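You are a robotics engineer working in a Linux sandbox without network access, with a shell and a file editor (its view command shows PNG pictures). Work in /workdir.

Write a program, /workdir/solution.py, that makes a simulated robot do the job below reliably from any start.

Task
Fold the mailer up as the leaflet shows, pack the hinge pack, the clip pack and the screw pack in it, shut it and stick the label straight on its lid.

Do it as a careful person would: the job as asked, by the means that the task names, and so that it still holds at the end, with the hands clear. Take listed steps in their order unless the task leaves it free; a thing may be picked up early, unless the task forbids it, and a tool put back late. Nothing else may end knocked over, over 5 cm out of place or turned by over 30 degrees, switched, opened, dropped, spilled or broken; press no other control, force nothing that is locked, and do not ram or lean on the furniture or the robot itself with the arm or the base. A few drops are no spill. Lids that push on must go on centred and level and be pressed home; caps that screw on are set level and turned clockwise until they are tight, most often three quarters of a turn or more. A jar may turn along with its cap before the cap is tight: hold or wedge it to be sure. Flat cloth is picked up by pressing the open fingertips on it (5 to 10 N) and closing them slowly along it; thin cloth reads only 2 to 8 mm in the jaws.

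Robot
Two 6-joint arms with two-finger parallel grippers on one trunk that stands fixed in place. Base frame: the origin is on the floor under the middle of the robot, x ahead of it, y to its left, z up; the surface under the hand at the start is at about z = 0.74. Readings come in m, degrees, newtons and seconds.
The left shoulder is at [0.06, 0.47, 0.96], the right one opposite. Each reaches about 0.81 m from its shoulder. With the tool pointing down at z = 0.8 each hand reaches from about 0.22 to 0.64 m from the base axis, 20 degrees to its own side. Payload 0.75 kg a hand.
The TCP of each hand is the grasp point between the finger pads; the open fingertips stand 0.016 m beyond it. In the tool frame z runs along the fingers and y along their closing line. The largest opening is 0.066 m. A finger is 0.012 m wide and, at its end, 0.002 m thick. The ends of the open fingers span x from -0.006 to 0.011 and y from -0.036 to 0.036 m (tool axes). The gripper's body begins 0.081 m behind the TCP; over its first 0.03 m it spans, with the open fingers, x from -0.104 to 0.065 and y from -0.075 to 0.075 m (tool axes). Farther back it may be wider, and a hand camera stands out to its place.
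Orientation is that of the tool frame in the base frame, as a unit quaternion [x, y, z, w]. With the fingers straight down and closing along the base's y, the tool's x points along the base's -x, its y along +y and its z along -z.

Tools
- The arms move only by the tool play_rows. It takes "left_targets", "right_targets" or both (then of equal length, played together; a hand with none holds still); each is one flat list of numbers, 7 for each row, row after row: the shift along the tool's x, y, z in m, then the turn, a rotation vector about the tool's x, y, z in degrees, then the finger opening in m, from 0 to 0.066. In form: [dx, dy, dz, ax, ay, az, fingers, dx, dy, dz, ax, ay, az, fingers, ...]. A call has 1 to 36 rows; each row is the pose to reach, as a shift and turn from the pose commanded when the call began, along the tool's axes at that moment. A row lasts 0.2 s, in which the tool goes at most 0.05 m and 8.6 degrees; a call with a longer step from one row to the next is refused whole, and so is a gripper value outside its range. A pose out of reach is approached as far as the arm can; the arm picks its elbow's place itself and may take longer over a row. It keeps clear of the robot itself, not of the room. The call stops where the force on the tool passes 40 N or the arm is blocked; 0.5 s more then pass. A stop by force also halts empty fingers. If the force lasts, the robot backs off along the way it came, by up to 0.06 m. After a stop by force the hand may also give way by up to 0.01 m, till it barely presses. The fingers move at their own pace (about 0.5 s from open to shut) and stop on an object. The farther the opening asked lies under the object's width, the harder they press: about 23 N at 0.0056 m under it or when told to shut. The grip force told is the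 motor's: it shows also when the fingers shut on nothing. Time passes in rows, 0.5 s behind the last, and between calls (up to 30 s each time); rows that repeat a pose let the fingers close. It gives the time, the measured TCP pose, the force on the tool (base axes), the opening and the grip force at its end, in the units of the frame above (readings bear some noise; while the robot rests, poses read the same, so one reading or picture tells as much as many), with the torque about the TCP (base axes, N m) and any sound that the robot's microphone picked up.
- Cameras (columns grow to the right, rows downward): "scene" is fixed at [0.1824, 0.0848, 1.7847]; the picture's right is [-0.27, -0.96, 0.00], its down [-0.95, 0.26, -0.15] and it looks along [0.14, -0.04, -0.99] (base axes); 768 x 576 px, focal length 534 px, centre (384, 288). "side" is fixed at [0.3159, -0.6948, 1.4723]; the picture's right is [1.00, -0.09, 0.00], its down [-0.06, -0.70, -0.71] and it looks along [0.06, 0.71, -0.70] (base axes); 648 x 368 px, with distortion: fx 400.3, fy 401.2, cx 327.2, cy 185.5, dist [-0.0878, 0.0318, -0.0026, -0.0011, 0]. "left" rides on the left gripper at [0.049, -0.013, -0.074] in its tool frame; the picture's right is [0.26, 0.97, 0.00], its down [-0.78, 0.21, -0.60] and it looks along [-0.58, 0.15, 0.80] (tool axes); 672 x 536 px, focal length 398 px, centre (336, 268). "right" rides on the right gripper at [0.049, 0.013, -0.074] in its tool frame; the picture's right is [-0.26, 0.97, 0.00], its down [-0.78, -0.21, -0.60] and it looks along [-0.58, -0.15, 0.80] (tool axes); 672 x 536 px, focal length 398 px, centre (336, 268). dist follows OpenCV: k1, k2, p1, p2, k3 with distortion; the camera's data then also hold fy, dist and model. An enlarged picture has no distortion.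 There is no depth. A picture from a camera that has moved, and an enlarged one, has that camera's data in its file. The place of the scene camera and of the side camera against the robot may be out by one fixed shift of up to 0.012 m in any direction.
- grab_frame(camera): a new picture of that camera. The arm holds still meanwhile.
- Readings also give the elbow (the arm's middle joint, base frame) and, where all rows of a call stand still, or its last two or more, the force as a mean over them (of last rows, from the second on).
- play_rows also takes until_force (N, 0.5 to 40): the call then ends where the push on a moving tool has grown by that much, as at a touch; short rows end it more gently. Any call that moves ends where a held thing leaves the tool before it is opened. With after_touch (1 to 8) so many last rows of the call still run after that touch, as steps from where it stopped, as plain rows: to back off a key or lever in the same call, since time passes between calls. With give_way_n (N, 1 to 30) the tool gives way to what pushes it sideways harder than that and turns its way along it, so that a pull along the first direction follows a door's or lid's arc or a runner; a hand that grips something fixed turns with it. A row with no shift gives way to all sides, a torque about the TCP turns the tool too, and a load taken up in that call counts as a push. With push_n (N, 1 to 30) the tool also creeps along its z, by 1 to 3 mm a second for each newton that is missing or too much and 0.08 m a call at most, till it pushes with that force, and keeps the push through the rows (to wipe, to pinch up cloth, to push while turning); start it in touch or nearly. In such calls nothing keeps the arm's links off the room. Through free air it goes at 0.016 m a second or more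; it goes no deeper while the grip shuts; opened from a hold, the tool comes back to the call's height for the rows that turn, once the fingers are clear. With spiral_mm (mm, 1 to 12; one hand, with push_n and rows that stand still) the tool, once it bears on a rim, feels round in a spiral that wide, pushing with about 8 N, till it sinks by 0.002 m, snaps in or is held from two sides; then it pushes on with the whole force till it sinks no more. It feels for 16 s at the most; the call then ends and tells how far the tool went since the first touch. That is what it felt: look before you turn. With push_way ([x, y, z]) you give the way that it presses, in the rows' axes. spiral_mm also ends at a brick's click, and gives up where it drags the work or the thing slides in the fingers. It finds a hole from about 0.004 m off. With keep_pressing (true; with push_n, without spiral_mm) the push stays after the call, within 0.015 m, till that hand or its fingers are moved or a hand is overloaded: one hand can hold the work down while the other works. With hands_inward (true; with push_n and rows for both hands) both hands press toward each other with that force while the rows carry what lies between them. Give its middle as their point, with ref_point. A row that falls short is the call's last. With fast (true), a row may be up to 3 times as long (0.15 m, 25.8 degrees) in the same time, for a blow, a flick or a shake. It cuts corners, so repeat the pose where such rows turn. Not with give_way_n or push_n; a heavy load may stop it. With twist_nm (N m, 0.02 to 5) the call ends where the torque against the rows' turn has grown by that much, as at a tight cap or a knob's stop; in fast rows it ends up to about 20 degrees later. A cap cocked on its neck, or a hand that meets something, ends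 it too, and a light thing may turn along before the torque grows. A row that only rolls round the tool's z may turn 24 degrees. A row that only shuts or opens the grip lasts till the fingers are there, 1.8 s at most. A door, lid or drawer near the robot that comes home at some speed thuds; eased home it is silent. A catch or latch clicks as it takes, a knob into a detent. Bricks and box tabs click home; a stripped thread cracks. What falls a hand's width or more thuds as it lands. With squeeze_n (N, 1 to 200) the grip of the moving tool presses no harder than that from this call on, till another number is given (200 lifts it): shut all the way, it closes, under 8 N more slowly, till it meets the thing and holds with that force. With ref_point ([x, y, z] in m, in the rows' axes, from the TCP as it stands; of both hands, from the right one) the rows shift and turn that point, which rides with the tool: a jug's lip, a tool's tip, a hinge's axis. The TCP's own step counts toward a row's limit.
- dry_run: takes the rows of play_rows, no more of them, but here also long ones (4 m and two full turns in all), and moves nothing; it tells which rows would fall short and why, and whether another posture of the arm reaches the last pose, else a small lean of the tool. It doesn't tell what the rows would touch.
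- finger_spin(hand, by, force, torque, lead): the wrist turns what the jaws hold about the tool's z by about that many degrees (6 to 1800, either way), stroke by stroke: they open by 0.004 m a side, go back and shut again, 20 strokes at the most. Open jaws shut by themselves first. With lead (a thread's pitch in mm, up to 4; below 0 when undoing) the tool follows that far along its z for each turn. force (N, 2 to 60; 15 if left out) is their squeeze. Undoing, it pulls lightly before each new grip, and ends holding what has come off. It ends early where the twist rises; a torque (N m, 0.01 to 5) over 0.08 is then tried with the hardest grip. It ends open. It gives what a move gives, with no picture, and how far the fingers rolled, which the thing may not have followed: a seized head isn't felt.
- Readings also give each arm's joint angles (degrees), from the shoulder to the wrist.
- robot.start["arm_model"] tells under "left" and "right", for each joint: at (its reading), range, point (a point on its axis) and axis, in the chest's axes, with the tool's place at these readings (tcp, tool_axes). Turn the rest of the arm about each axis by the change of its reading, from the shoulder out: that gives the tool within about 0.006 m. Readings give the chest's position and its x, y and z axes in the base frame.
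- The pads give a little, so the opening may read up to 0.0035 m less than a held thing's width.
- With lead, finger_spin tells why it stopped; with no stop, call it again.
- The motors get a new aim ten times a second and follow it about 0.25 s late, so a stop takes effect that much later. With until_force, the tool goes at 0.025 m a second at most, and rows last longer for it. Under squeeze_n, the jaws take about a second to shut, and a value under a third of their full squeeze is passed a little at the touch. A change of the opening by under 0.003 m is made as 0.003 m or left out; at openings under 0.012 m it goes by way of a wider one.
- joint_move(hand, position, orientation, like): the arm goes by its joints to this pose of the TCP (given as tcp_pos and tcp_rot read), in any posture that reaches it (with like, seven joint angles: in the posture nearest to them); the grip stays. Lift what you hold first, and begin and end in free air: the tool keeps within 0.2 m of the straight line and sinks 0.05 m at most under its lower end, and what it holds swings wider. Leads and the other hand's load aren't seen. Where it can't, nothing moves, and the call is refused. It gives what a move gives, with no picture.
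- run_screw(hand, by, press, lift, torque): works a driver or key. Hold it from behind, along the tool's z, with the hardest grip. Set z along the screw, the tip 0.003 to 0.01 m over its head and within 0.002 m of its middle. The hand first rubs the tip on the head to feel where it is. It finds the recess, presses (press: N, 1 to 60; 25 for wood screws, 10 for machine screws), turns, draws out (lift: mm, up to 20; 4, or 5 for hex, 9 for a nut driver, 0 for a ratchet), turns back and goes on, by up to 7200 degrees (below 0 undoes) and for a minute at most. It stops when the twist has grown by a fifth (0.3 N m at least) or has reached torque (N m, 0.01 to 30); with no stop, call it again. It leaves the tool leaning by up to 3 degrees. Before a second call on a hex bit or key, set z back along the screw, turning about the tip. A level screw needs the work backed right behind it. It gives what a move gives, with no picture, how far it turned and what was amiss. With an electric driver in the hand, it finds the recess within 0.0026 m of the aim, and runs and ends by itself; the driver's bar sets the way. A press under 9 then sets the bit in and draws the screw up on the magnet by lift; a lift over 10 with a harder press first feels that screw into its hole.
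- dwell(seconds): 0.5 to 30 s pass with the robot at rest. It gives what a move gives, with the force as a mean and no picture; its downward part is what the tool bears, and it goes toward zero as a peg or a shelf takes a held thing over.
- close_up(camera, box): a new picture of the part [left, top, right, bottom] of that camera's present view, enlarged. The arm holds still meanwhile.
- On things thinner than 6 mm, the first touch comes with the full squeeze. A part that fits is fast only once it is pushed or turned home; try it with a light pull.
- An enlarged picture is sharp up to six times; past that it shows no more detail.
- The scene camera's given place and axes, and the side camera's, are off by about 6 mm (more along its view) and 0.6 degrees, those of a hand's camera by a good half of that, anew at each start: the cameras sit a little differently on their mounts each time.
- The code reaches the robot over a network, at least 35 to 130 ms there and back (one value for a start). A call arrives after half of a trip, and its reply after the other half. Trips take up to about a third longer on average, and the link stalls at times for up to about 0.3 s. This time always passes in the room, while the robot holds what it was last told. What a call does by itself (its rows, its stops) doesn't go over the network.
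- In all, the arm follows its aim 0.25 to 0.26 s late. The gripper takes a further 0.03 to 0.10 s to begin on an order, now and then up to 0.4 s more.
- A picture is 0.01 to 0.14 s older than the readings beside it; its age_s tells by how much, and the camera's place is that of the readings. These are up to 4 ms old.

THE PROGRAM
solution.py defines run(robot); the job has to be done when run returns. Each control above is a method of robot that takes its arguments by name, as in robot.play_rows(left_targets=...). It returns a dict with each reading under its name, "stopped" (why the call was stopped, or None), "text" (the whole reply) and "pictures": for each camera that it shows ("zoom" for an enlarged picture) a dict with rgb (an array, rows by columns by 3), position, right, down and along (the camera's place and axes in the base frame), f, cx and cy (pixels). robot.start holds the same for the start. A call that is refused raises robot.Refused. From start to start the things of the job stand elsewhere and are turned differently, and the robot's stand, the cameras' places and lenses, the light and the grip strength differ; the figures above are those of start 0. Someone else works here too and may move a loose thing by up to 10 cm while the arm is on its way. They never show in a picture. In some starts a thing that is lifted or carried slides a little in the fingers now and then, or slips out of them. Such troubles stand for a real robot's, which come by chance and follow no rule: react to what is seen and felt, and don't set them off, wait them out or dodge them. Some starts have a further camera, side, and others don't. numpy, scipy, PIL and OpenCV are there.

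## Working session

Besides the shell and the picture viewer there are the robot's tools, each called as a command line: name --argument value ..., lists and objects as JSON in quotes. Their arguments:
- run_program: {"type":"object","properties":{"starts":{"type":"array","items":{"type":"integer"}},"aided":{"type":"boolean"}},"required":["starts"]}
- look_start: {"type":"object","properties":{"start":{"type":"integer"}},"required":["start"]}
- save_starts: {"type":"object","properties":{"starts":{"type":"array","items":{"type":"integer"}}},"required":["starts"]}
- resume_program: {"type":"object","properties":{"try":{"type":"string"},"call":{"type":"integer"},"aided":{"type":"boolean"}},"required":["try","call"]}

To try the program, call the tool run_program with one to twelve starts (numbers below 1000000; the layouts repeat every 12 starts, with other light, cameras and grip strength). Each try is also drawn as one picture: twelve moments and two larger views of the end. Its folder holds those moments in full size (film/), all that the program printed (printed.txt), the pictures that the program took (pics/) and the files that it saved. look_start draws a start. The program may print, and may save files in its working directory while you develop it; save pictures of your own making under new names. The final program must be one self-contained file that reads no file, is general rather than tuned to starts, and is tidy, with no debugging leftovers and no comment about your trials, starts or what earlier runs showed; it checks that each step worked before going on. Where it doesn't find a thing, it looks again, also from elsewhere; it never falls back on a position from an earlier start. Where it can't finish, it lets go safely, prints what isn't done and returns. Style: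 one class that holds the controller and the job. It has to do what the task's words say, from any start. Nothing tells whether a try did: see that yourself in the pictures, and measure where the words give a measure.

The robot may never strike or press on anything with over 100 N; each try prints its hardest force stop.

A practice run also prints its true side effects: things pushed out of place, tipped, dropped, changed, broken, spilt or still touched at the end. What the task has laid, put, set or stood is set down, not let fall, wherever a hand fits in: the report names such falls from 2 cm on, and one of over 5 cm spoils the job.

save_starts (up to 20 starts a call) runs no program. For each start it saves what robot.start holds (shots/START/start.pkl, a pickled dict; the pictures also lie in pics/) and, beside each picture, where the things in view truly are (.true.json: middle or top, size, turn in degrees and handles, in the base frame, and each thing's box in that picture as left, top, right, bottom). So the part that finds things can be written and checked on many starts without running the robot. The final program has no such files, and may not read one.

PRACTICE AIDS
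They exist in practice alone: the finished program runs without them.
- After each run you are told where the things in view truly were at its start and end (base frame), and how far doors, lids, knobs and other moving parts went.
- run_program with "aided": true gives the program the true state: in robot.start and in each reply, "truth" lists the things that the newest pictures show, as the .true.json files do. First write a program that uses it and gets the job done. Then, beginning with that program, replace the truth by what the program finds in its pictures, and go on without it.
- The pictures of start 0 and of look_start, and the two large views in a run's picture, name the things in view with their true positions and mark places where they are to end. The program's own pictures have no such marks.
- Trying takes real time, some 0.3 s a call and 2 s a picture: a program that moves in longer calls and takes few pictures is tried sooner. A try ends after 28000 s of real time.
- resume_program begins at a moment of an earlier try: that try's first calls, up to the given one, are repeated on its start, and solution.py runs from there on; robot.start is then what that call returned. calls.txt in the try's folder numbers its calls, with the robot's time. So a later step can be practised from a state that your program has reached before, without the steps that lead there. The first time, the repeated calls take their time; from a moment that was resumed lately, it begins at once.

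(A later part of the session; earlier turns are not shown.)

```bash
cd /workdir && cat src/e_fold.py
```

```text
    # ------------------------------------------------------------------ ways of folding
    def give(self, h, way):
        """How many mm the fingertips yield to each newton along that way."""
        axes, points, tip, _ = chain(h, self.goal[h])
        levers = np.cross(axes, tip - points) @ turn("z", self.yaw) @ way
        return (levers ** 2 / STIFFNESS).sum() / 1000

    def swing(self, h, stops, within=1.5, most=5):
        """Follows stops along a flap's arc, then pushes on along it till the fingertips are at the last one."""
        self.go(h, *stops, step=10)
        way, push, more = unit(stops[-1][0] - stops[-2][0]), self.push[h], 0
        for _ in range(5):
            short = -self.lag(h) @ way
            if abs(short) < within or not -1.5 < more < most:
                break
            more = np.clip(more + 0.8 * short / self.give(h, way), -1.5, most)
            print('  more', round(short, 1), round(more, 1))
            self.go(h, (None, None, None, push + more * way), (None,))

    def stroke(self, h, panel, keys, angle, push=1):
        """The stop of a stroke at that angle of the panel's crease."""
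        keys = A(keys, float)
        x, y, z, azimuth, pitch, roll, opening, force = (np.interp(angle, keys[:, 0], column) for column in keys.T[1:])
        point, tool = posed(h, (x, y, z), azimuth, pitch, roll)
        axes, shift, _ = panels({**self.folds, panel: angle})[panel]
        across = tool[:, 1] * np.sign(tool[2, 1])
        return axes @ point + shift + opening / 2 * across, tool, opening, push * force * axes[:, 2]

    def fold(self, h, panel, keys, start, end, step=5):
        """Takes a panel from its rest to that angle, holds it while the crease sets and lets it spring back."""
        self.swing(h, [self.stroke(h, panel, keys, a, np.clip((a - start) / 30, 0, 1))
                       for a in np.linspace(start, end, 2 + int((end - start) / step))])
        self.call("dwell", seconds=9)
        self.show('held', h); self.ang()
        rest = SET * end
        self.go(h, *[self.stroke(h, panel, keys, a, max(0, a - rest) / (end - rest))
                     for a in np.arange(end, rest - 15, -8)], step=15)
        self.folds[panel] = rest
        if panel in ("front", "back") and end > 140:        # the flat ears were bent back on the side walls
            self.folds.update({(panel + " ear", side): -20.0 for side in (-1, 1)})

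    def push_over(self, h, panel, keys, end, lead, step=5):
        """Folds a panel with shut fingers that come up behind it from `lead` away."""
        start = self.folds[panel] - 4
        place, tool, _, push = self.stroke(h, panel, keys, start)
        place = place - lead * unit(push)
        self.fly(**{h: (place - 70 * tool[:, 2], tool, 0)})
        self.go(h, (place,), step=20)
        self.settle(h, within=2.5)
        self.fold(h, panel, keys, start, end, step)
        self.back_off(h, 70)

    def crank(self, h, edge, tool, radius, angle, force, lift, aside=0):
        """Lifts a flat flap by its edge: the lower pad is pushed against it and takes it along on its arc."""
        across = tool[:, 1] * np.sign(tool[2, 1])
        edge, inward = edge + 33 * across, unit(across * [1, 1, 0])
        self.fly(**{h: (edge - 9 * inward + 30 * UP, tool, 66)})
        self.go(h, (edge - 9 * inward + 6 * UP,), step=13)
        self.settle(h, within=1.2)
        self.go(h, (edge - 8 * inward,), (None, None, None, -4 * UP), step=3)
        foot = edge + self.lag(h)[2] * UP
        self.go(h, *[(foot - 8 * (1 - u) * inward, None, None, 3 * u * inward - 1.5 * UP) for u in (0.25, 0.5, 0.75, 1)])
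        if self.lag(h) @ inward < -3:       # the tip has stuck on the table
            self.go(h, (foot + UP, None, None, 2 * inward), (None,), (foot,))
        self.go(h, (None, None, None, 3 * inward - 5 * UP), (None,))
        self.go(h, (None, None, None, force * (inward + aside) - 4 * UP), (None, None, None, force * (inward + aside)))
        met, top, stops = self.lag(h) @ inward, np.radians(angle), []
        if met > 9:
            raise Trouble("the finger missed a flap's edge")
        for a in np.r_[1.5 / radius, np.linspace(3 / radius, top, int(radius * top / 2.5))]:
            radial, along = np.cos(a) * inward - np.sin(a) * UP, np.cos(a) * UP + np.sin(a) * inward
            stops.append((foot + (max(met, 0) + radius) * inward - radius * radial, None, None,
                          force * min(1, 1.75 - 1.5 * a) * (radial + aside) + lift * min(4 * a, 1) * along))
        self.swing(h, stops, within=3, most=2.5)
        print('crank', force, (foot - edge)[2].round(1), round(met, 1), self.lag(h))
        self.go(h, (None, None, None, 0 * UP), (self.aim(h)[0] * UP + (edge - 9 * inward) * [1, 1, 0],), step=15)

    def slip_under(self, h, place, tool, length):
        """Feels for the table and takes the lower finger that far inward under a raised edge, to that place."""
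        start = place + [length * SIDE[h], 0, 0]
        self.fly(**{h: (start + [7 * SIDE[h], 0, 21], tool, 66)})
        self.go(h, (start + 7 * UP,), step=15)
        self.settle(h, within=1.5)
        self.go(h, (start,), (None, None, None, -3 * UP), step=4)
        clear = (self.lag(h)[2] + 2) * UP       # a tip that rubs on the table digs in
        self.go(h, (start + clear, None, None, 0 * UP), (place + clear, None, None, [-SIDE[h], 0, 0]), step=4)

    def back_off(self, h, length=60):
        """Draws a hand back along its fingers."""
        place, tool = self.aim(h)
        self.go(h, (None, None, None, 0 * UP), (place - length * tool[:, 2],))

    # ------------------------------------------------------------------ the walls
    def lift_back(self, attempt):
        """Gets a finger under the left wing and turns lid and back wall up like a page."""
        if attempt == 2 or not self.folds["wing", -1]:
            self.press(22, right=(A([70, 180, 3.0]), pointing(170, 60)))
            self.crank("left", *posed("left", (132.7, 180, 0), 180, 82, 90), 45, 34, 4.5, 1.3)
            self.folds["wing", -1] = 14
            self.release("right")
        self.press(22, right=(A([25, -16, 6.0]), pointing(110, 55), 66))
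        self.ang('cranked', 'left')
        place, tool = self.stroke("left", "back", PAGE, 0)[:2]
        self.slip_under("left", place + [-3, 0, -9], tool, 26)
        self.ang('under', 'left')
        self.fold("left", "back", PAGE, 0, 88)
        self.back_off("left")
        self.release("right")

    def crease_back(self, attempt):
        """Pushes the raised lid over from behind, so that the back wall is left standing."""
        self.press(22, right=(A([202, -10, 6.0]), pointing(180, 84, 180), 66))
        if self.folds["back"] < 66:
            self.push_over("left", "back", BACK, 128, 7)
        self.push_over("left", "back", BACK_LOW, 151 + 2 * min(attempt, 2), 8)
        self.release("right")

    def raise_front(self, attempt):
        """Lifts the front wall by its edge if it lies flat, and pushes it over so that it is left standing."""
        self.press(22, right=(A([71, 22, 3.0]), pointing(174, 45, 93)))
        if self.folds["front"] < 15:
            self.crank("left", *posed("left", (-57, -109, 0), 90, 79, 90), 55, 45, 6.5, 2.4, A([0.1, 0, 0]))
            self.folds["front"] = 22
            self.ang('cranked')
        start = max(24, self.folds["front"] - 7)
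        place, tool = self.stroke("left", "front", FRONT, start)[:2]
        self.fly(left=(place + [0, -13, 45], tool, 66))
        self.go("left", (place + [0, -13, 0],), step=15)
        self.settle("left")
        self.go("left", (place,), step=5)
        self.fold("left", "front", FRONT, start, 152 + 4 * (start > 66))
        self.go("left", (self.aim("left")[0] + [0, -5, 50],))
        self.release("right", up=15)

    def ears_in(self, h):
        return all(self.folds[name, SIDE[h]] > 72 for name in EARS) and min(self.folds["front"], self.folds["back"]) > 84

    def fold_ears(self, h, attempt):
        """Pushes the ears of one end in, low down where their walls give least, and sets the walls upright again."""
        for name in EARS:
            ear = name, SIDE[h]
            if self.folds[ear] <= 72:
                self.push_over(h, ear, EARS[name], 149 + 4 * attempt, 10 if self.folds[ear] > 10 else 24, 8)
        for wall in NUDGE:
            if not self.locked or self.folds[wall] <= 84:
                self.nudge(h, wall)

    def nudge(self, h, wall):
        """Pushes a wall upright again; folding an ear leans it outward."""
        stops = [self.stroke(h, wall, NUDGE[wall], angle, 0.5) for angle in range(62, 101, 4)]
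        place, tool = stops[0][:2]
        self.fly(**{h: (place - 60 * tool[:, 2], tool, 0)})
        self.go(h, *stops, (None,), (None,), step=15)
        self.show('nudged', h); self.ang()
        self.go(h, *[(*stop[:3], 0 * UP) for stop in stops[-3::-2]], step=15)
        self.back_off(h)

    def side_stops(self, h, keys):
        """The stops of a stroke across a side's creases."""
        stops = []
        for x, z, pitch, opening, push_x, push_z in keys:
            place, tool = posed(h, (x, -17, z), 180, pitch, -90)
            tool = turn("x", 5) @ tool
            stops.append((place + opening / 2 * tool[:, 1] * np.sign(SIDE[h] * tool[0, 1]), tool, opening,
                          A([SIDE[h] * push_x, 0, push_z])))
        return stops

    def clear_of_feeder(self):
        """The nearest place for the mailer at which the right hand, low beside its end, keeps clear of the feeder."""
        place, tool = self.stroke("right", ("outer", 1), OUTER, 0)[:2]
        for where in RIGHT_WORK + np.outer(range(0, 81, 10), [0, 1]):
            if clearance((self.room - [*where, self.table]) @ turn("z", -90), place + [30, 0, 0], tool, 66) > 24:
                break
        print('aside', where)
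        return where

    def raise_side(self, h, attempt):
        """Gets a finger under a side, stands it up and turns its top over the ears, so that both creases are set."""
        outer, top, inner = side_folds(SIDE[h], SIDE_STATES[0])
        if self.folds[outer] + self.folds[top] + self.folds[inner] < 22:
            self.crank(h, *posed(h, (212.7, -8, 0), 180, 82, -90), 59, 45, 4 + min(attempt, 2) / 2, 1.1)
        self.ang('cranked')
        self.slip_under(h, *self.stroke(h, outer, OUTER, 0)[:2], 30)
        self.ang('under')
        self.go(h, *[self.stroke(h, outer, OUTER, angle) for angle in range(5, 91, 5)])
        self.ang('upright')
        self.folds[outer] = 90
        for angles in ((0, 12, 24, 36), (46, 56, 66, 76, 86)):
            self.swing(h, [self.stroke(h, top, TOP, angle) for angle in angles])
            self.ang('top')
        self.call("dwell", seconds=5)
        self.go(h, *[self.stroke(h, top, TOP, angle, 0) for angle in (70, 45)])
        self.go(h, (self.aim(h)[0] + [20 * SIDE[h], 0, 50],), step=15)
        self.folds.update(side_folds(SIDE[h], (50, 42, 18)))

    def roll_side(self, h, again):
        """Turns the inner wall over and down, and pinches it to the outer wall till its tabs are over the slots."""
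        tip = spot(self.folds, ("inner", SIDE[h]), 212.7 * SIDE[h], 0)
        stops = self.side_stops(h, (ROLL_LOW if again and tip[2] < 78 and abs(tip[0]) < 100 else ROLL_HIGH) + ROLL)
        print('tip', tip)
        self.fly(**{h: stops[0][:3]})
        self.go(h, *stops[1:-4], step=7)
        self.ang('rolled')
        self.go(h, *stops[-4:], step=4)
        self.ang('down')
        for stop in self.side_stops(h, PINCH):
            self.go(h, stop, (None,), squeeze_n=20)
        self.ang('pinched')
        self.go(h, (None, None, 0), (None,), squeeze_n=5)
        self.go(h, (None, None, 0, -16 * UP), *[(None,)] * 5)
        self.ang('pushed')
        self.go(h, (None, None, None, 0 * UP), (None,), (None, None, 30), (None,), (self.aim(h)[0] + 70 * UP,))
        self.folds.update({(name, SIDE[h]): 90.0 for name in ("front ear", "back ear", "outer", "top", "inner")})

    def lock_side(self, h, force):
        """Presses on a rolled wall so that its tabs click into the floor."""
        place, tool = posed(h, (93, -14, 60), 180, 80, -90)
        self.fly(**{h: (place + 22 * UP, turn("x", 5) @ tool, 0)})
        self.go(h, (place + 10 * UP,))
        self.settle(h, within=1.2)
        self.go(h, (place,), (place - 2 * UP, None, None, -force * UP), *[(None,)] * 4, step=4)
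        self.ang('locked')
        self.release(h, up=60)

    def close_side(self, h, attempt):
        """Rolls a raised side over the ears and locks it; if its two tabs weren't heard, it is pressed once more."""
        standing = self.folds["outer", SIDE[h]] > 80
        self.locked.discard(SIDE[h])
        if not standing:
            self.clicks = 0
            for wall in () if self.locked else NUDGE:
                self.nudge(h, wall)
            self.roll_side(h, attempt > 0)
        self.lock_side(h, 20 if standing else 15)
        print('clicks', self.clicks)
        if standing or self.clicks >= 2:
            self.locked.add(SIDE[h])
```

```bash
cd /workdir && cat src/a_head.py
```

```text
"""Fold a roll-end mailer, pack three packs in it, shut it and label it."""
import re
from contextlib import suppress
from itertools import product

import cv2
import numpy as np
from scipy.ndimage import map_coordinates
from scipy.optimize import least_squares
from scipy.spatial.transform import Rotation

A = np.array
HANDS = ("left", "right")
SIDE = {"left": -1, "right": 1}     # the end of the mailer (sign of its x) that a hand serves
OTHER = {"left": "right", "right": "left"}

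# Lengths are in mm and angles in degrees. The mailer's frame has its origin on the table
# under the middle of the floor, x along the long side and y towards the lid.
TABLE = 740.0
TIP = A([1.5, 0, 16])               # middle of the finger ends, in the tool frame
JOINT_MIN = A([-175, -104, 2, -175, -105, -175.0])
JOINT_MAX = A([175, 70, 178, 175, 126, 175.0])
STIFFNESS = A([43, 265, 227, 10.4, 37, 10.4])   # N m per radian
# How far out an arm may be: its joint zeros, its shoulder, the seat of its fingers and its camera's mount.
ARM_SPREAD = A([1, 0.7, 0.7, 3, 3, 4, 5, 5, 3, 2.5, 2.5, 2.5, 0.4, 0.4, 0.1, 4, 4, 4, 1, 1, 1])
# A finger: half its width and its thickness at the end, and the slopes of its four faces.
FINGER = (4.92, 2.02, 0.09, 0.425, 0.35, 0.2)
# A hand as boxes, from its fingertips: three stretches of the shut fingers, rail, the two cameras, body.
HAND_BOXES = A([((-10, -9, -20), (8, 9, 0)), ((-20, -20, -50), (14, 20, -20)), ((-30, -36, -97), (20, 36, -50)),
                ((-35, -76, -125), (20, 76, -97)), ((30, -24, -112), (64, 24, -82)), ((-115, -22, -160), (-40, 22, -97)),
                ((-38, -32, -250), (38, 32, -125))])
HAND = np.vstack([np.stack(np.meshgrid(*(np.linspace(a, b, 2 + (b - a) // 20) for a, b in zip(*box))), -1).reshape(-1, 3)
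                  for box in HAND_BOXES])
# What stands round the work place: the edge of the robot's stand and the leaflet.
ROOM = A([(180, y, 833) for y in range(-600, 600, 15)]
         + [(615 + 0.45 * z, y, TABLE + z) for y in range(-300, 300, 20) for z in range(0, 260, 20)])
# Azimuth, pitch, roll and place of the right hand for calibration; the left hand mirrors them.
SURVEY = [(230, 80, 0, 160, 140, 70), (200, 50, 0, -40, 100, 110), (110, 60, -120, 180, -20, 150),
          (160, 80, 30, 160, -60, 80), (160, 40, 150, 220, -20, 150), (220, 40, 150, 140, 20, 150),
          (140, 50, 120, -80, 160, 110), (110, 50, 0, 40, 20, 110)]
UP = A([0, 0, 1.0])
SET = 0.6                           # the share of a fold that a crease keeps when it is held a while
# Where the middle of the mailer's floor is brought: while it is flat, for its left end, for the rest, for the label.
HOME, LEFT_WORK, RIGHT_WORK, LABEL_WORK = A([(338, -15.0), (386, -15), (380, 40), (394, 40)])
# Each pack: its strongest colour and by how much at least, its size, and its place on the mailer's floor.
PACKS = {"hinge pack": (2, 0.18, (70, 42, 17), (46, 6)), "clip pack": (1, 0.16, (70, 36, 17), (-49, 6)),
         "screw pack": (0, 0.43, (55, 36, 17), (-3, 6))}
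# Where no pack may lie, as middle and half size: where the mailer is folded, and where the left hand goes low beside it.
WORK_AREAS = A([((430, 0), (140, 234)), ((385, 0), (50, 288))])
CUBE = A(list(product((-0.5, 0.5), (-0.5, 0.5), (0, 1))))
PACK_TOP = A(list(product(np.linspace(-0.5, 0.5, 6), np.linspace(-0.5, 0.5, 4), [1])))
# Points round the label with their outward normals; the height of its feeder; its place on the lid.
LABEL_RIM, LABEL_OUT = A([((side * 30, y, 0), (side, 0, 0)) for side in (-1, 1) for y in range(-39, 40, 3)]
                         + [((x, end * 42.5, 0), (0, end, 0)) for end in (-1, 1) for x in range(-27, 28, 3)]).swapaxes(0, 1)
FEEDER_HEIGHT = 75
LABEL_PLACE = A([20, 2, 56.5])


def turn(axis, angle):
    c, s = np.cos(np.radians(angle)), np.sin(np.radians(angle))
    return A({"x": [[1, 0, 0], [0, c, -s], [0, s, c]], "y": [[c, 0, s], [0, 1, 0], [-s, 0, c]],
              "z": [[c, -s, 0], [s, c, 0], [0, 0, 1]]}[axis])


def rotation(vector):
    return Rotation.from_rotvec(vector, degrees=True).as_matrix()


def rotvec(matrix):
    return Rotation.from_matrix(matrix).as_rotvec(degrees=True)


def norm(v):
    return np.linalg.norm(v, axis=-1)


def unit(v):
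    return v / (norm(v)[..., None] + 1e-9)


def wrap(angle, period=360):
    return (angle + period / 2) % period - period / 2


def chain(hand, q):
    """Joint axes, joint points, fingertip place and tool axes for six joint angles."""
    m = SIDE[hand]
    shoulder = A([60, -470.0 * m, 960])
    r0 = turn("z", m * q[0])
    r1 = r0 @ turn("y", q[1])
    r2 = r1 @ turn("y", q[2])
    r3 = r2 @ turn("z", m * q[3])
    tool = r3 @ turn("y", q[4]) @ turn("z", m * q[5])
    elbow = shoulder + r1 @ A([60, 0, 300.0])
    wrist = elbow + 300 * r2[:, 2]
    axes = A([[0, 0, m], r0[:, 1], r0[:, 1], m * r2[:, 2], r3[:, 1], m * tool[:, 2]])
    return axes, A([shoulder, shoulder, elbow, wrist, wrist, wrist]), wrist + tool @ (TIP + [0, 0, 200]), tool


def forward(hand, q):
    return chain(hand, q)[2:]


def inverse(hand, place, tool, bent=1):
    """The joint angles that put the fingertips there, with the wrist bent down (1) or up (-1), or None."""
    m = SIDE[hand]
    w = place - tool @ (TIP + [0, 0, 200]) - [60, -470.0 * m, 960]
    upper, out = np.hypot(60, 300), np.hypot(w[0], w[1])
    c = (w @ w - upper ** 2 - 300 ** 2) / (600 * upper)
    if abs(c) > 1:
        return None
    bend, kink = np.arccos(c), np.arctan2(60, 300)
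    lean = np.arctan2(out, w[2]) - np.arctan2(300 * np.sin(bend), upper + 300 * np.cos(bend))
    q0, q1, q2 = np.degrees([np.arctan2(w[1], w[0]), lean - kink, bend + kink])
    r = (turn("z", q0) @ turn("y", q1 + q2)).T @ tool
    q3, q5 = np.degrees([np.arctan2(bent * r[1, 2], bent * r[0, 2]), np.arctan2(bent * r[2, 1], -bent * r[2, 0])])
    q = A([m * q0, q1, q2, m * q3, bent * np.degrees(np.arccos(np.clip(r[2, 2], -1, 1))), m * q5])
    return q if (q >= JOINT_MIN).all() and (q <= JOINT_MAX).all() else None


def yielding(hand, q, force):
    """Per joint: how far it yields to gravity and to the tool's push, and its friction band."""
    axes, points, tip, tool = chain(hand, q)
    shoulder, elbow, wrist = points[1:4]
    masses = [(1, 0.8, shoulder + 0.7 * (elbow - shoulder)), (2, 0.55, elbow + 0.6 * (wrist - elbow)),
              (4, 0.15, wrist + 45 * tool[:, 2]), (5, 0.59, wrist + tool @ A([-27, 0, 111]))]
    load = np.zeros(6)
    for last, mass, centre in masses:
        load[:last + 1] += (axes * np.cross(centre - points, [0, 0, -0.00981 * mass])).sum(1)[:last + 1]
    push = (axes * np.cross(tip - points, force / 1000)).sum(1)
    sag = A([0, 0.175, 0.183, 0.35, 0.22, 0]) * load
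    band = A([0.27, 0.155, 0.122, 0.17, 0.17, 0.29]) + A([0, 0.091, 0.112, 0, 0, 0]) * abs(load)
    return sag - np.degrees(push / STIFFNESS), band


def pointing(azimuth, pitch, roll=0):
    """Tool axes that point at that azimuth and so far below level; at roll 0 the jaws close level."""
    return turn("z", azimuth) @ turn("y", 90 + pitch) @ turn("z", roll)


def clearance(points, place, tool, opening=0, laden=False):
    """How far a hand in this pose, with a pack in it if it is laden, stays from the nearest of these points."""
    points = (points - place) @ tool
    wider = np.outer([1, 1, 1, 0, 0, 0, 0], [0, opening / 2, 0])
    wider[0] += laden * A([28, 0, 12])
    beyond = np.maximum(HAND_BOXES[:, 0] - wider - points[:, None], points[:, None] - HAND_BOXES[:, 1] - wider)
    return norm(beyond.clip(0)).min()


def posed(hand, place, azimuth, pitch, roll=0):
    """A place and tool axes given for the right hand, mirrored if it is the left one."""
    m = SIDE[hand]
    return A(place, float) * [m, 1, 1], pointing(90 + m * (azimuth - 90), pitch, m * roll)


# The die-cut blank: half its outline, and the slots in its floor.
HALF = [(0, -98), (6, -99.5), (10, -104), (11.5, -109), (95.5, -109), (95.5, -107.3), (119.5, -105.5),
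        (145, -91.5), (145, -60.5), (140.5, -56.5), (98, -56.5), (98, -54), (104, -55.3), (153.3, -55.3),
        (153.3, -51.8), (160.5, -51.5), (212.7, -48.5), (212.7, -39), (215.7, -36.5), (215.7, -20),
        (212.7, -17.5), (212.7, 17.5), (215.7, 20), (215.7, 36.5), (212.7, 39), (212.7, 48.5), (160.5, 51.5),
        (153.3, 51.8), (153.3, 55.3), (104, 55.3), (98, 54), (98, 56.5), (140.5, 56.5), (145, 60.5), (145, 91.5),
        (119.5, 105.5), (95.5, 107.3), (95.5, 109), (87.5, 109), (87.5, 111), (99, 114), (108, 120.5),
        (116.5, 130), (126, 143), (132.7, 155), (132.7, 190.5), (87.5, 206), (87.5, 213), (82, 213), (82, 238),
        (80.5, 246), (75.5, 253.5), (68.5, 258.5), (60, 260.5), (0, 260.5)]
OUTLINE = A(HALF + [(-x, y) for x, y in HALF[-2:0:-1]])
SLOTS = [A([(x - 2.2, y - 11), (x - 2.2, y + 11), (x + 2.2, y + 11), (x + 2.2, y - 11)])
         for x in (-91.3, 91.3) for y in (-28, 28)]


# The panels of the right half: parent, a point of the crease, the way outward from it, and the outline.
SHAPES = {
    "floor": (None, (0, 0), (0, 0), [(98, -54), (98, 54)]),
    "front": ("floor", (0, -54), (0, -1), [(0, -98), (6, -99.5), (11.5, -109), (95.5, -109), (95.5, -54)]),
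    "back": ("floor", (0, 54), (0, 1), [(95.5, 54), (95.5, 109)]),
    "lid": ("back", (0, 109), (0, 1), [(87.5, 109), (87.5, 213)]),
    "tuck": ("lid", (0, 213), (0, 1), [(82, 213), (82, 238), (80.5, 246), (75.5, 253.5), (68.5, 258.5), (60, 260.5)]),
    "front ear": ("front", (95.5, 0), (1, 0), [(95.5, -107.3), (119.5, -105.5), (145, -91.5), (145, -60.5),
                                               (140.5, -56.5), (95.5, -56.5)]),
    "back ear": ("back", (95.5, 0), (1, 0), [(95.5, 56.5), (140.5, 56.5), (145, 60.5), (145, 91.5), (119.5, 105.5),
                                             (95.5, 107.3)]),
    "wing": ("lid", (87.5, 0), (1, 0), [(87.5, 111), (99, 114), (108, 120.5), (116.5, 130), (126, 143), (132.7, 155),
                                        (132.7, 190.5), (87.5, 206)]),
    "outer": ("floor", (98, 0), (1, 0), [(98, -55), (153.3, -55.3), (153.3, 55.3), (98, 55)]),
    "top": ("outer", (153.3, 0), (1, 0), [(153.3, -51.8), (160.3, -51.5), (160.3, 51.5), (153.3, 51.8)]),
    "inner": ("top", (160.3, 0), (1, 0), [(160.3, -51.5), (212.7, -48.5), (212.7, 48.5), (160.3, 51.5)]),
}


def flat_panels():
    """Each panel's parent, hinge point, way outward and outline; side panels go by (name, side)."""
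    found = {}
    for name, (parent, point, outward, outline) in SHAPES.items():
        for side in ((-1, 1) if outward[0] else (0,)):
            key, flip = ((name, side), [side, 1]) if side else (name, [1, 1])
            shape = A(outline) * flip if side else np.vstack([outline, A(outline)[::-1] * [-1, 1]])
            found[key] = (parent if parent in found else (parent, side), np.r_[A(point) * flip, 1.5], A(outward) * flip, shape)
    return found


PANELS = flat_panels()
# The cut edges of each panel, as pairs of points in the middle of the card's thickness.
CUTS = {key: A([[(*a, 1.5), (*b, 1.5)] for a, b in zip(shape, np.roll(shape, -1, 0))
                if norm(b - a) > 4 and cv2.pointPolygonTest(OUTLINE.astype(np.float32), tuple((a + b) / 2), True) < 1.5]).reshape(-1, 2, 3)
        for key, (*_, shape) in PANELS.items()}


def dots(shape, pitch):
    """Points that cover a polygon."""
    low, high = shape.min(0), shape.max(0)
    grid = product(*(np.linspace(a, b, 2 + int((b - a) / pitch)) for a, b in zip(low, high)))
    return A([*shape, *(p for p in grid if cv2.pointPolygonTest(shape.astype(np.float32), p, True) > -1)])


DOTS = {key: dots(shape, 12) for key, (*_, shape) in PANELS.items()}
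# Points round each panel: the panel's number, the place on the flat blank and the way along the rim.
RIM_PANEL, RIM, RIM_ALONG = map(A, zip(*(
    (k, [*point, 1.5], [*unit(b - a), 0]) for k, (*_, shape) in enumerate(PANELS.values())
    for a, b in zip(shape, np.roll(shape, -1, 0)) for point in np.linspace(a, b, 1 + round(norm(b - a) / 5))[1:-1])))


# How the outer wall, top and inner wall of a side may stand, from flat to locked.
SIDE_STATES = [(0, 0, 0), (0, 0, 25), (0, 20, 10), (20, 30, 10), (35, 38, 15), (50, 38, 10), (50, 42, 20), (50, 46, 40),
               (50, 46, 65), (65, 50, 20), (65, 50, 60), (90, 90, 90)]


# How lid and tuck flap may stand once the flap is creased, from upright to shut.
LID_STATES = [{"lid": lid, "tuck": 64 if lid < 66 else 88} for lid in range(0, 91, 3)]


def side_folds(side, angles):
    return {(name, side): float(angle) for name, angle in zip(("outer", "top", "inner"), angles)}


def panels(folds):
    """Axes, shift and flat outline of each panel for these crease angles."""
    found = {}
    for key, (parent, hinge, outward, shape) in PANELS.items():
        axes, shift = found.get(parent, (np.eye(3), np.zeros(3)))[:2]
        fold = turn("y", -outward[0] * folds.get(key, 0)) if outward[0] else turn("x", outward[1] * folds.get(key, 0))
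        found[key] = (axes @ fold, shift + axes @ (hinge - fold @ hinge), shape)
    return found


def spot(folds, panel, x, y, z=1.5):
    """Where a point of the flat blank comes to lie."""
    axes, shift, _ = panels(folds)[panel]
    return axes @ [x, y, z] + shift


# Strokes of the right hand that fold a panel; the left hand mirrors them. Each row: the crease's angle; the
# point that the finger touches, as on the flat blank; azimuth, pitch and roll of the hand; its opening; its push.
PAGE = [(0, 104, 180, 9.7, 180, 36, 90, 66, 0), (10, 104.5, 179, 16, 173, 24, 72, 66, 0.8),
        (20, 105, 178, 18.5, 171, 16, 60, 66, 1.1), (50, 105, 178, 18.5, 172, 16, 35, 66, 1.1),
        (90, 105, 178, 18.5, 168, 16, 10, 66, 1.1)]
BACK = [(40, 80, 185, 3, 187, 8, 45, 0, 1), (70, 80, 185, 5, 200, 10, 30, 0, 1), (90, 80, 185, 5, 205, 15, 20, 0, 1),
        (130, 80, 185, 6, 203, 35, 0, 0, 1), (170, 80, 185, 7, 198, 55, 0, 0, 1)]
BACK_LOW = [(70, 70, 122, -3, 207, 27, 40, 0, 1.7), (95, 70, 122, -2.5, 217, 33, 40, 0, 1.7),
            (125, 70, 122, -2, 226, 36, 40, 0, 1.7), (152, 70, 122, -1.5, 226, 38, 40, 0, 1.9)]
FRONT = [(20, -25, -97, -14.5, 135, 76, 135, 66, 2.3), (50, -25, -92, -7, 135, 76, 135, 66, 2.3),
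         (75, -25, -91, 0, 135, 76, 135, 66, 2.8), (90, -25, -92, 0, 132, 72, 126, 66, 3.2),
         (125, -25, -93, 0, 130, 64, 112, 66, 3.2), (160, -25, -94, 0, 130, 62, 106, 66, 3.4)]
EARS = {"front ear": [(0, 133, -81, -3, 178, 42, 120, 0, 0.9), (45, 133, -81, -2.5, 170, 41, 120, 0, 0.9),
                      (90, 133, -81, -2.5, 169, 40, 112, 0, 0.9), (120, 133, -81, -2.5, 175, 41, 100, 0, 0.9),
                      (150, 133, -81, -2.5, 184, 42, 110, 0, 0.9)],
        "back ear": [(0, 133, 81, -3, 202, 47, 100, 0, 0.9), (45, 133, 81, -2.5, 188, 40, 100, 0, 0.9),
                     (90, 133, 81, -2.5, 172, 39, 80, 0, 0.9), (150, 133, 81, -2.5, 157, 39, 80, 0, 0.9)]}
WING = [(0, 121, 148, -3, 208, 22, -90, 0, 2.1), (30, 121, 148, -2.5, 200, 22, -90, 0, 2.1),
        (90, 121, 148, -2.5, 180, 22, -90, 0, 1.8), (145, 121, 149, -2.5, 160, 22, -90, 0, 1.5),
        (170, 121, 150, -2.5, 149, 22, -90, 0, 1.4)]
NUDGE = {"back": BACK_LOW, "front": [(0, 76, -100, -3, 90, 75, 0, 0, 0.6)]}
# A side is pushed just beyond its inner crease, so that the two creases below take the fold.
OUTER = [(0, 197, -12, 1, 192, 36, -90, 66, 0), (35, 170, -12, 0, 192, 36, -90, 66, 1.1), (90, 170, -12, -0.5, 192, 36, -90, 66, 1.7)]
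TOP = [(0, 170, -12, -0.5, 192, 36, -90, 66, 2.5), (15, 170, -12, -0.5, 192, 36, -90, 66, 4.2), (90, 170, -12, -1.5, 192, 40, -90, 66, 4.2)]
# Strokes that roll a side, in the plane across its creases. Each row: x and z of the upper finger; pitch and opening of
# the hand; the push along x and z. ROLL is led into by ROLL_HIGH, or by ROLL_LOW if the inner wall has been turned over before.
ROLL_HIGH = [(152, 100, 69, 46, 0, 0), (140, 67, 69, 46, 0, 0), (128, 67, 69, 46, -0.5, 0), (105, 72, 69, 46, -1.2, -0.3),
             (80, 69, 69, 46, -1.2, -0.8)]
ROLL_LOW = [(100, 120, 69, 66, 0, 0), (78, 64, 69, 66, 0, 0), (60, 65, 69, 66, -1.5, 0), (44, 68, 69, 66, -2.5, 0)]
ROLL = [(56, 65, 69, 46, -2.5, -1), (63, 57, 76, 37, -2.5, -2.5), (69, 51, 82, 30, -2.5, -4),
        (70, 44, 86, 29, -2, -4), (70, 30, 88, 29, -1.5, -4), (70, 12, 89, 29, -0.5, -4), (71, 12, 89, 28, 0, 0)]
PINCH = [(x, 12, 89, opening, 0, 0) for x, opening in ((78, 21), (83, 16), (87, 12), (89, 9), (89, 6))]
# The stroke that shuts the lid, with the far finger on the lid and the near one on the tuck flap. Each row: the
# lid's angle; y of the far finger, as on the flat blank; pitch and opening of the hand; the push along y and z.
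TIP_LID = [(-7, 198, 97, 66, 0, 0), (15, 198, 97, 66, -1.3, -0.4), (40, 198, 97, 66, -1, -1.2), (60, 198, 95, 66, -0.7, -2),
           (78, 198, 90, 66, -0.3, -2.5)]
STRADDLE = [(60, 198, 95, 66, -0.3, -0.6), (38, 200, 99, 66, 0, 0), (32, 184, 103, 66, 0, 0), (46, 176, 102, 66, -0.2, -0.3)]
PRESS_LID = [(74, 176, 66, 41, 0.3, -6), (79, 176, 80, 41, 0, -7), (82, 176, 82, 58, 0, -5), (90, 176, 82, 58, 0, -14)]


def blank_edges():
    """Points on the blank's plain edges, their outward normals, and which of them belong to slots."""
    points, normals, slot = [], [], []
    for k, polygon in enumerate([OUTLINE] + SLOTS):
        for a, b in zip(polygon, np.roll(polygon, -1, 0)):
            length, (x, y) = norm(b - a), abs(a + b) / 2
            if length < 8 or x > 214 or (97 < x < 146 and 53 < y < 58):
                continue
            t = (b - a) / length
            for u in np.linspace(2, length - 2, max(2, int(length / 4))):
                points.append([*(a + t * u), 3])
                normals.append([t[1], -t[0], 0])
                slot.append(k > 0)
    return A(points), A(normals), A(slot)


EDGE, EDGE_OUT, EDGE_SLOT = blank_edges()


class View:
    """A picture with its pinhole camera: axes (right, down, along as columns) and place."""

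    def __init__(self, picture, cast=1):
        self.rgb, self.hand, self.cast = picture["rgb"], None, cast
        self.f, self.centre = picture["f"], A([picture["cx"], picture["cy"]])
        u, _, v = np.linalg.svd(np.c_[picture["right"], picture["down"], picture["along"]])
        self.axes, self.place = u @ v, 1000 * A(picture["position"], float)
        self.soft = cv2.GaussianBlur(self.rgb.astype(np.float32), (0, 0), 0.7) / cast

    def pixel(self, points):
        q = (points - self.place) @ self.axes
        return self.centre + self.f * q[..., :2] / np.maximum(q[..., 2:], 1.0)

    def point(self, pixels, height):
        """Where the rays through these pixels meet a level plane."""
        ray = np.concatenate([(pixels - self.centre) / self.f, np.ones_like(pixels[..., :1])], -1) @ self.axes.T
        return self.place + ray * (height - self.place[2]) / ray[..., 2:]

    def holds(self, pixels, margin=4):
        return ((pixels > margin) & (pixels < A(self.rgb.shape[1::-1]) - margin)).all(-1)

    def edges(self, image, points, along, outward, reach, hidden=None, ridge=False):
        """Seeks the sharpest fall of `image` across each edge point, or its ridge, within `reach` pixels.

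        Gives the pixels found, the edge normals in the picture and the size of the fall."""
        at = self.pixel(points)
        t = self.pixel(points + along) - at
        n = np.c_[t[:, 1], -t[:, 0]] / (norm(t)[:, None] + 1e-9)
        n *= np.sign(((self.pixel(points + outward) - at) * n).sum(1))[:, None]
        steps = np.arange(-reach - 2, reach + 2.01, 0.5)
        where = (at[:, None] + n[:, None] * steps[:, None] - 0.5).transpose(2, 0, 1)[::-1]
        value = map_coordinates(image, where, order=1, mode="nearest")
        fall, steps = value[:, 2:-2] if ridge else value[:, :-4] - value[:, 4:], steps[2:-2]
        if hidden is not None:
            fall *= map_coordinates(hidden, where, order=0, mode="nearest")[:, 2:-2] == 0
        j = np.argmax(fall[:, 1:-1] * (1 - 0.3 * (steps[1:-1] / (reach + 1)) ** 2), 1) + 1
        before, peak, after = (fall[np.arange(len(j)), j + k] for k in (-1, 0, 1))
        shift = steps[j] + 0.5 * np.clip((before - after) / (2 * (before - 2 * peak + after) - 1e-9), -1, 1)
        return at + n * shift[:, None], n, peak * (self.holds(at) & (abs(shift) < reach))


class Trouble(Exception):
    """A step could not be done."""
```

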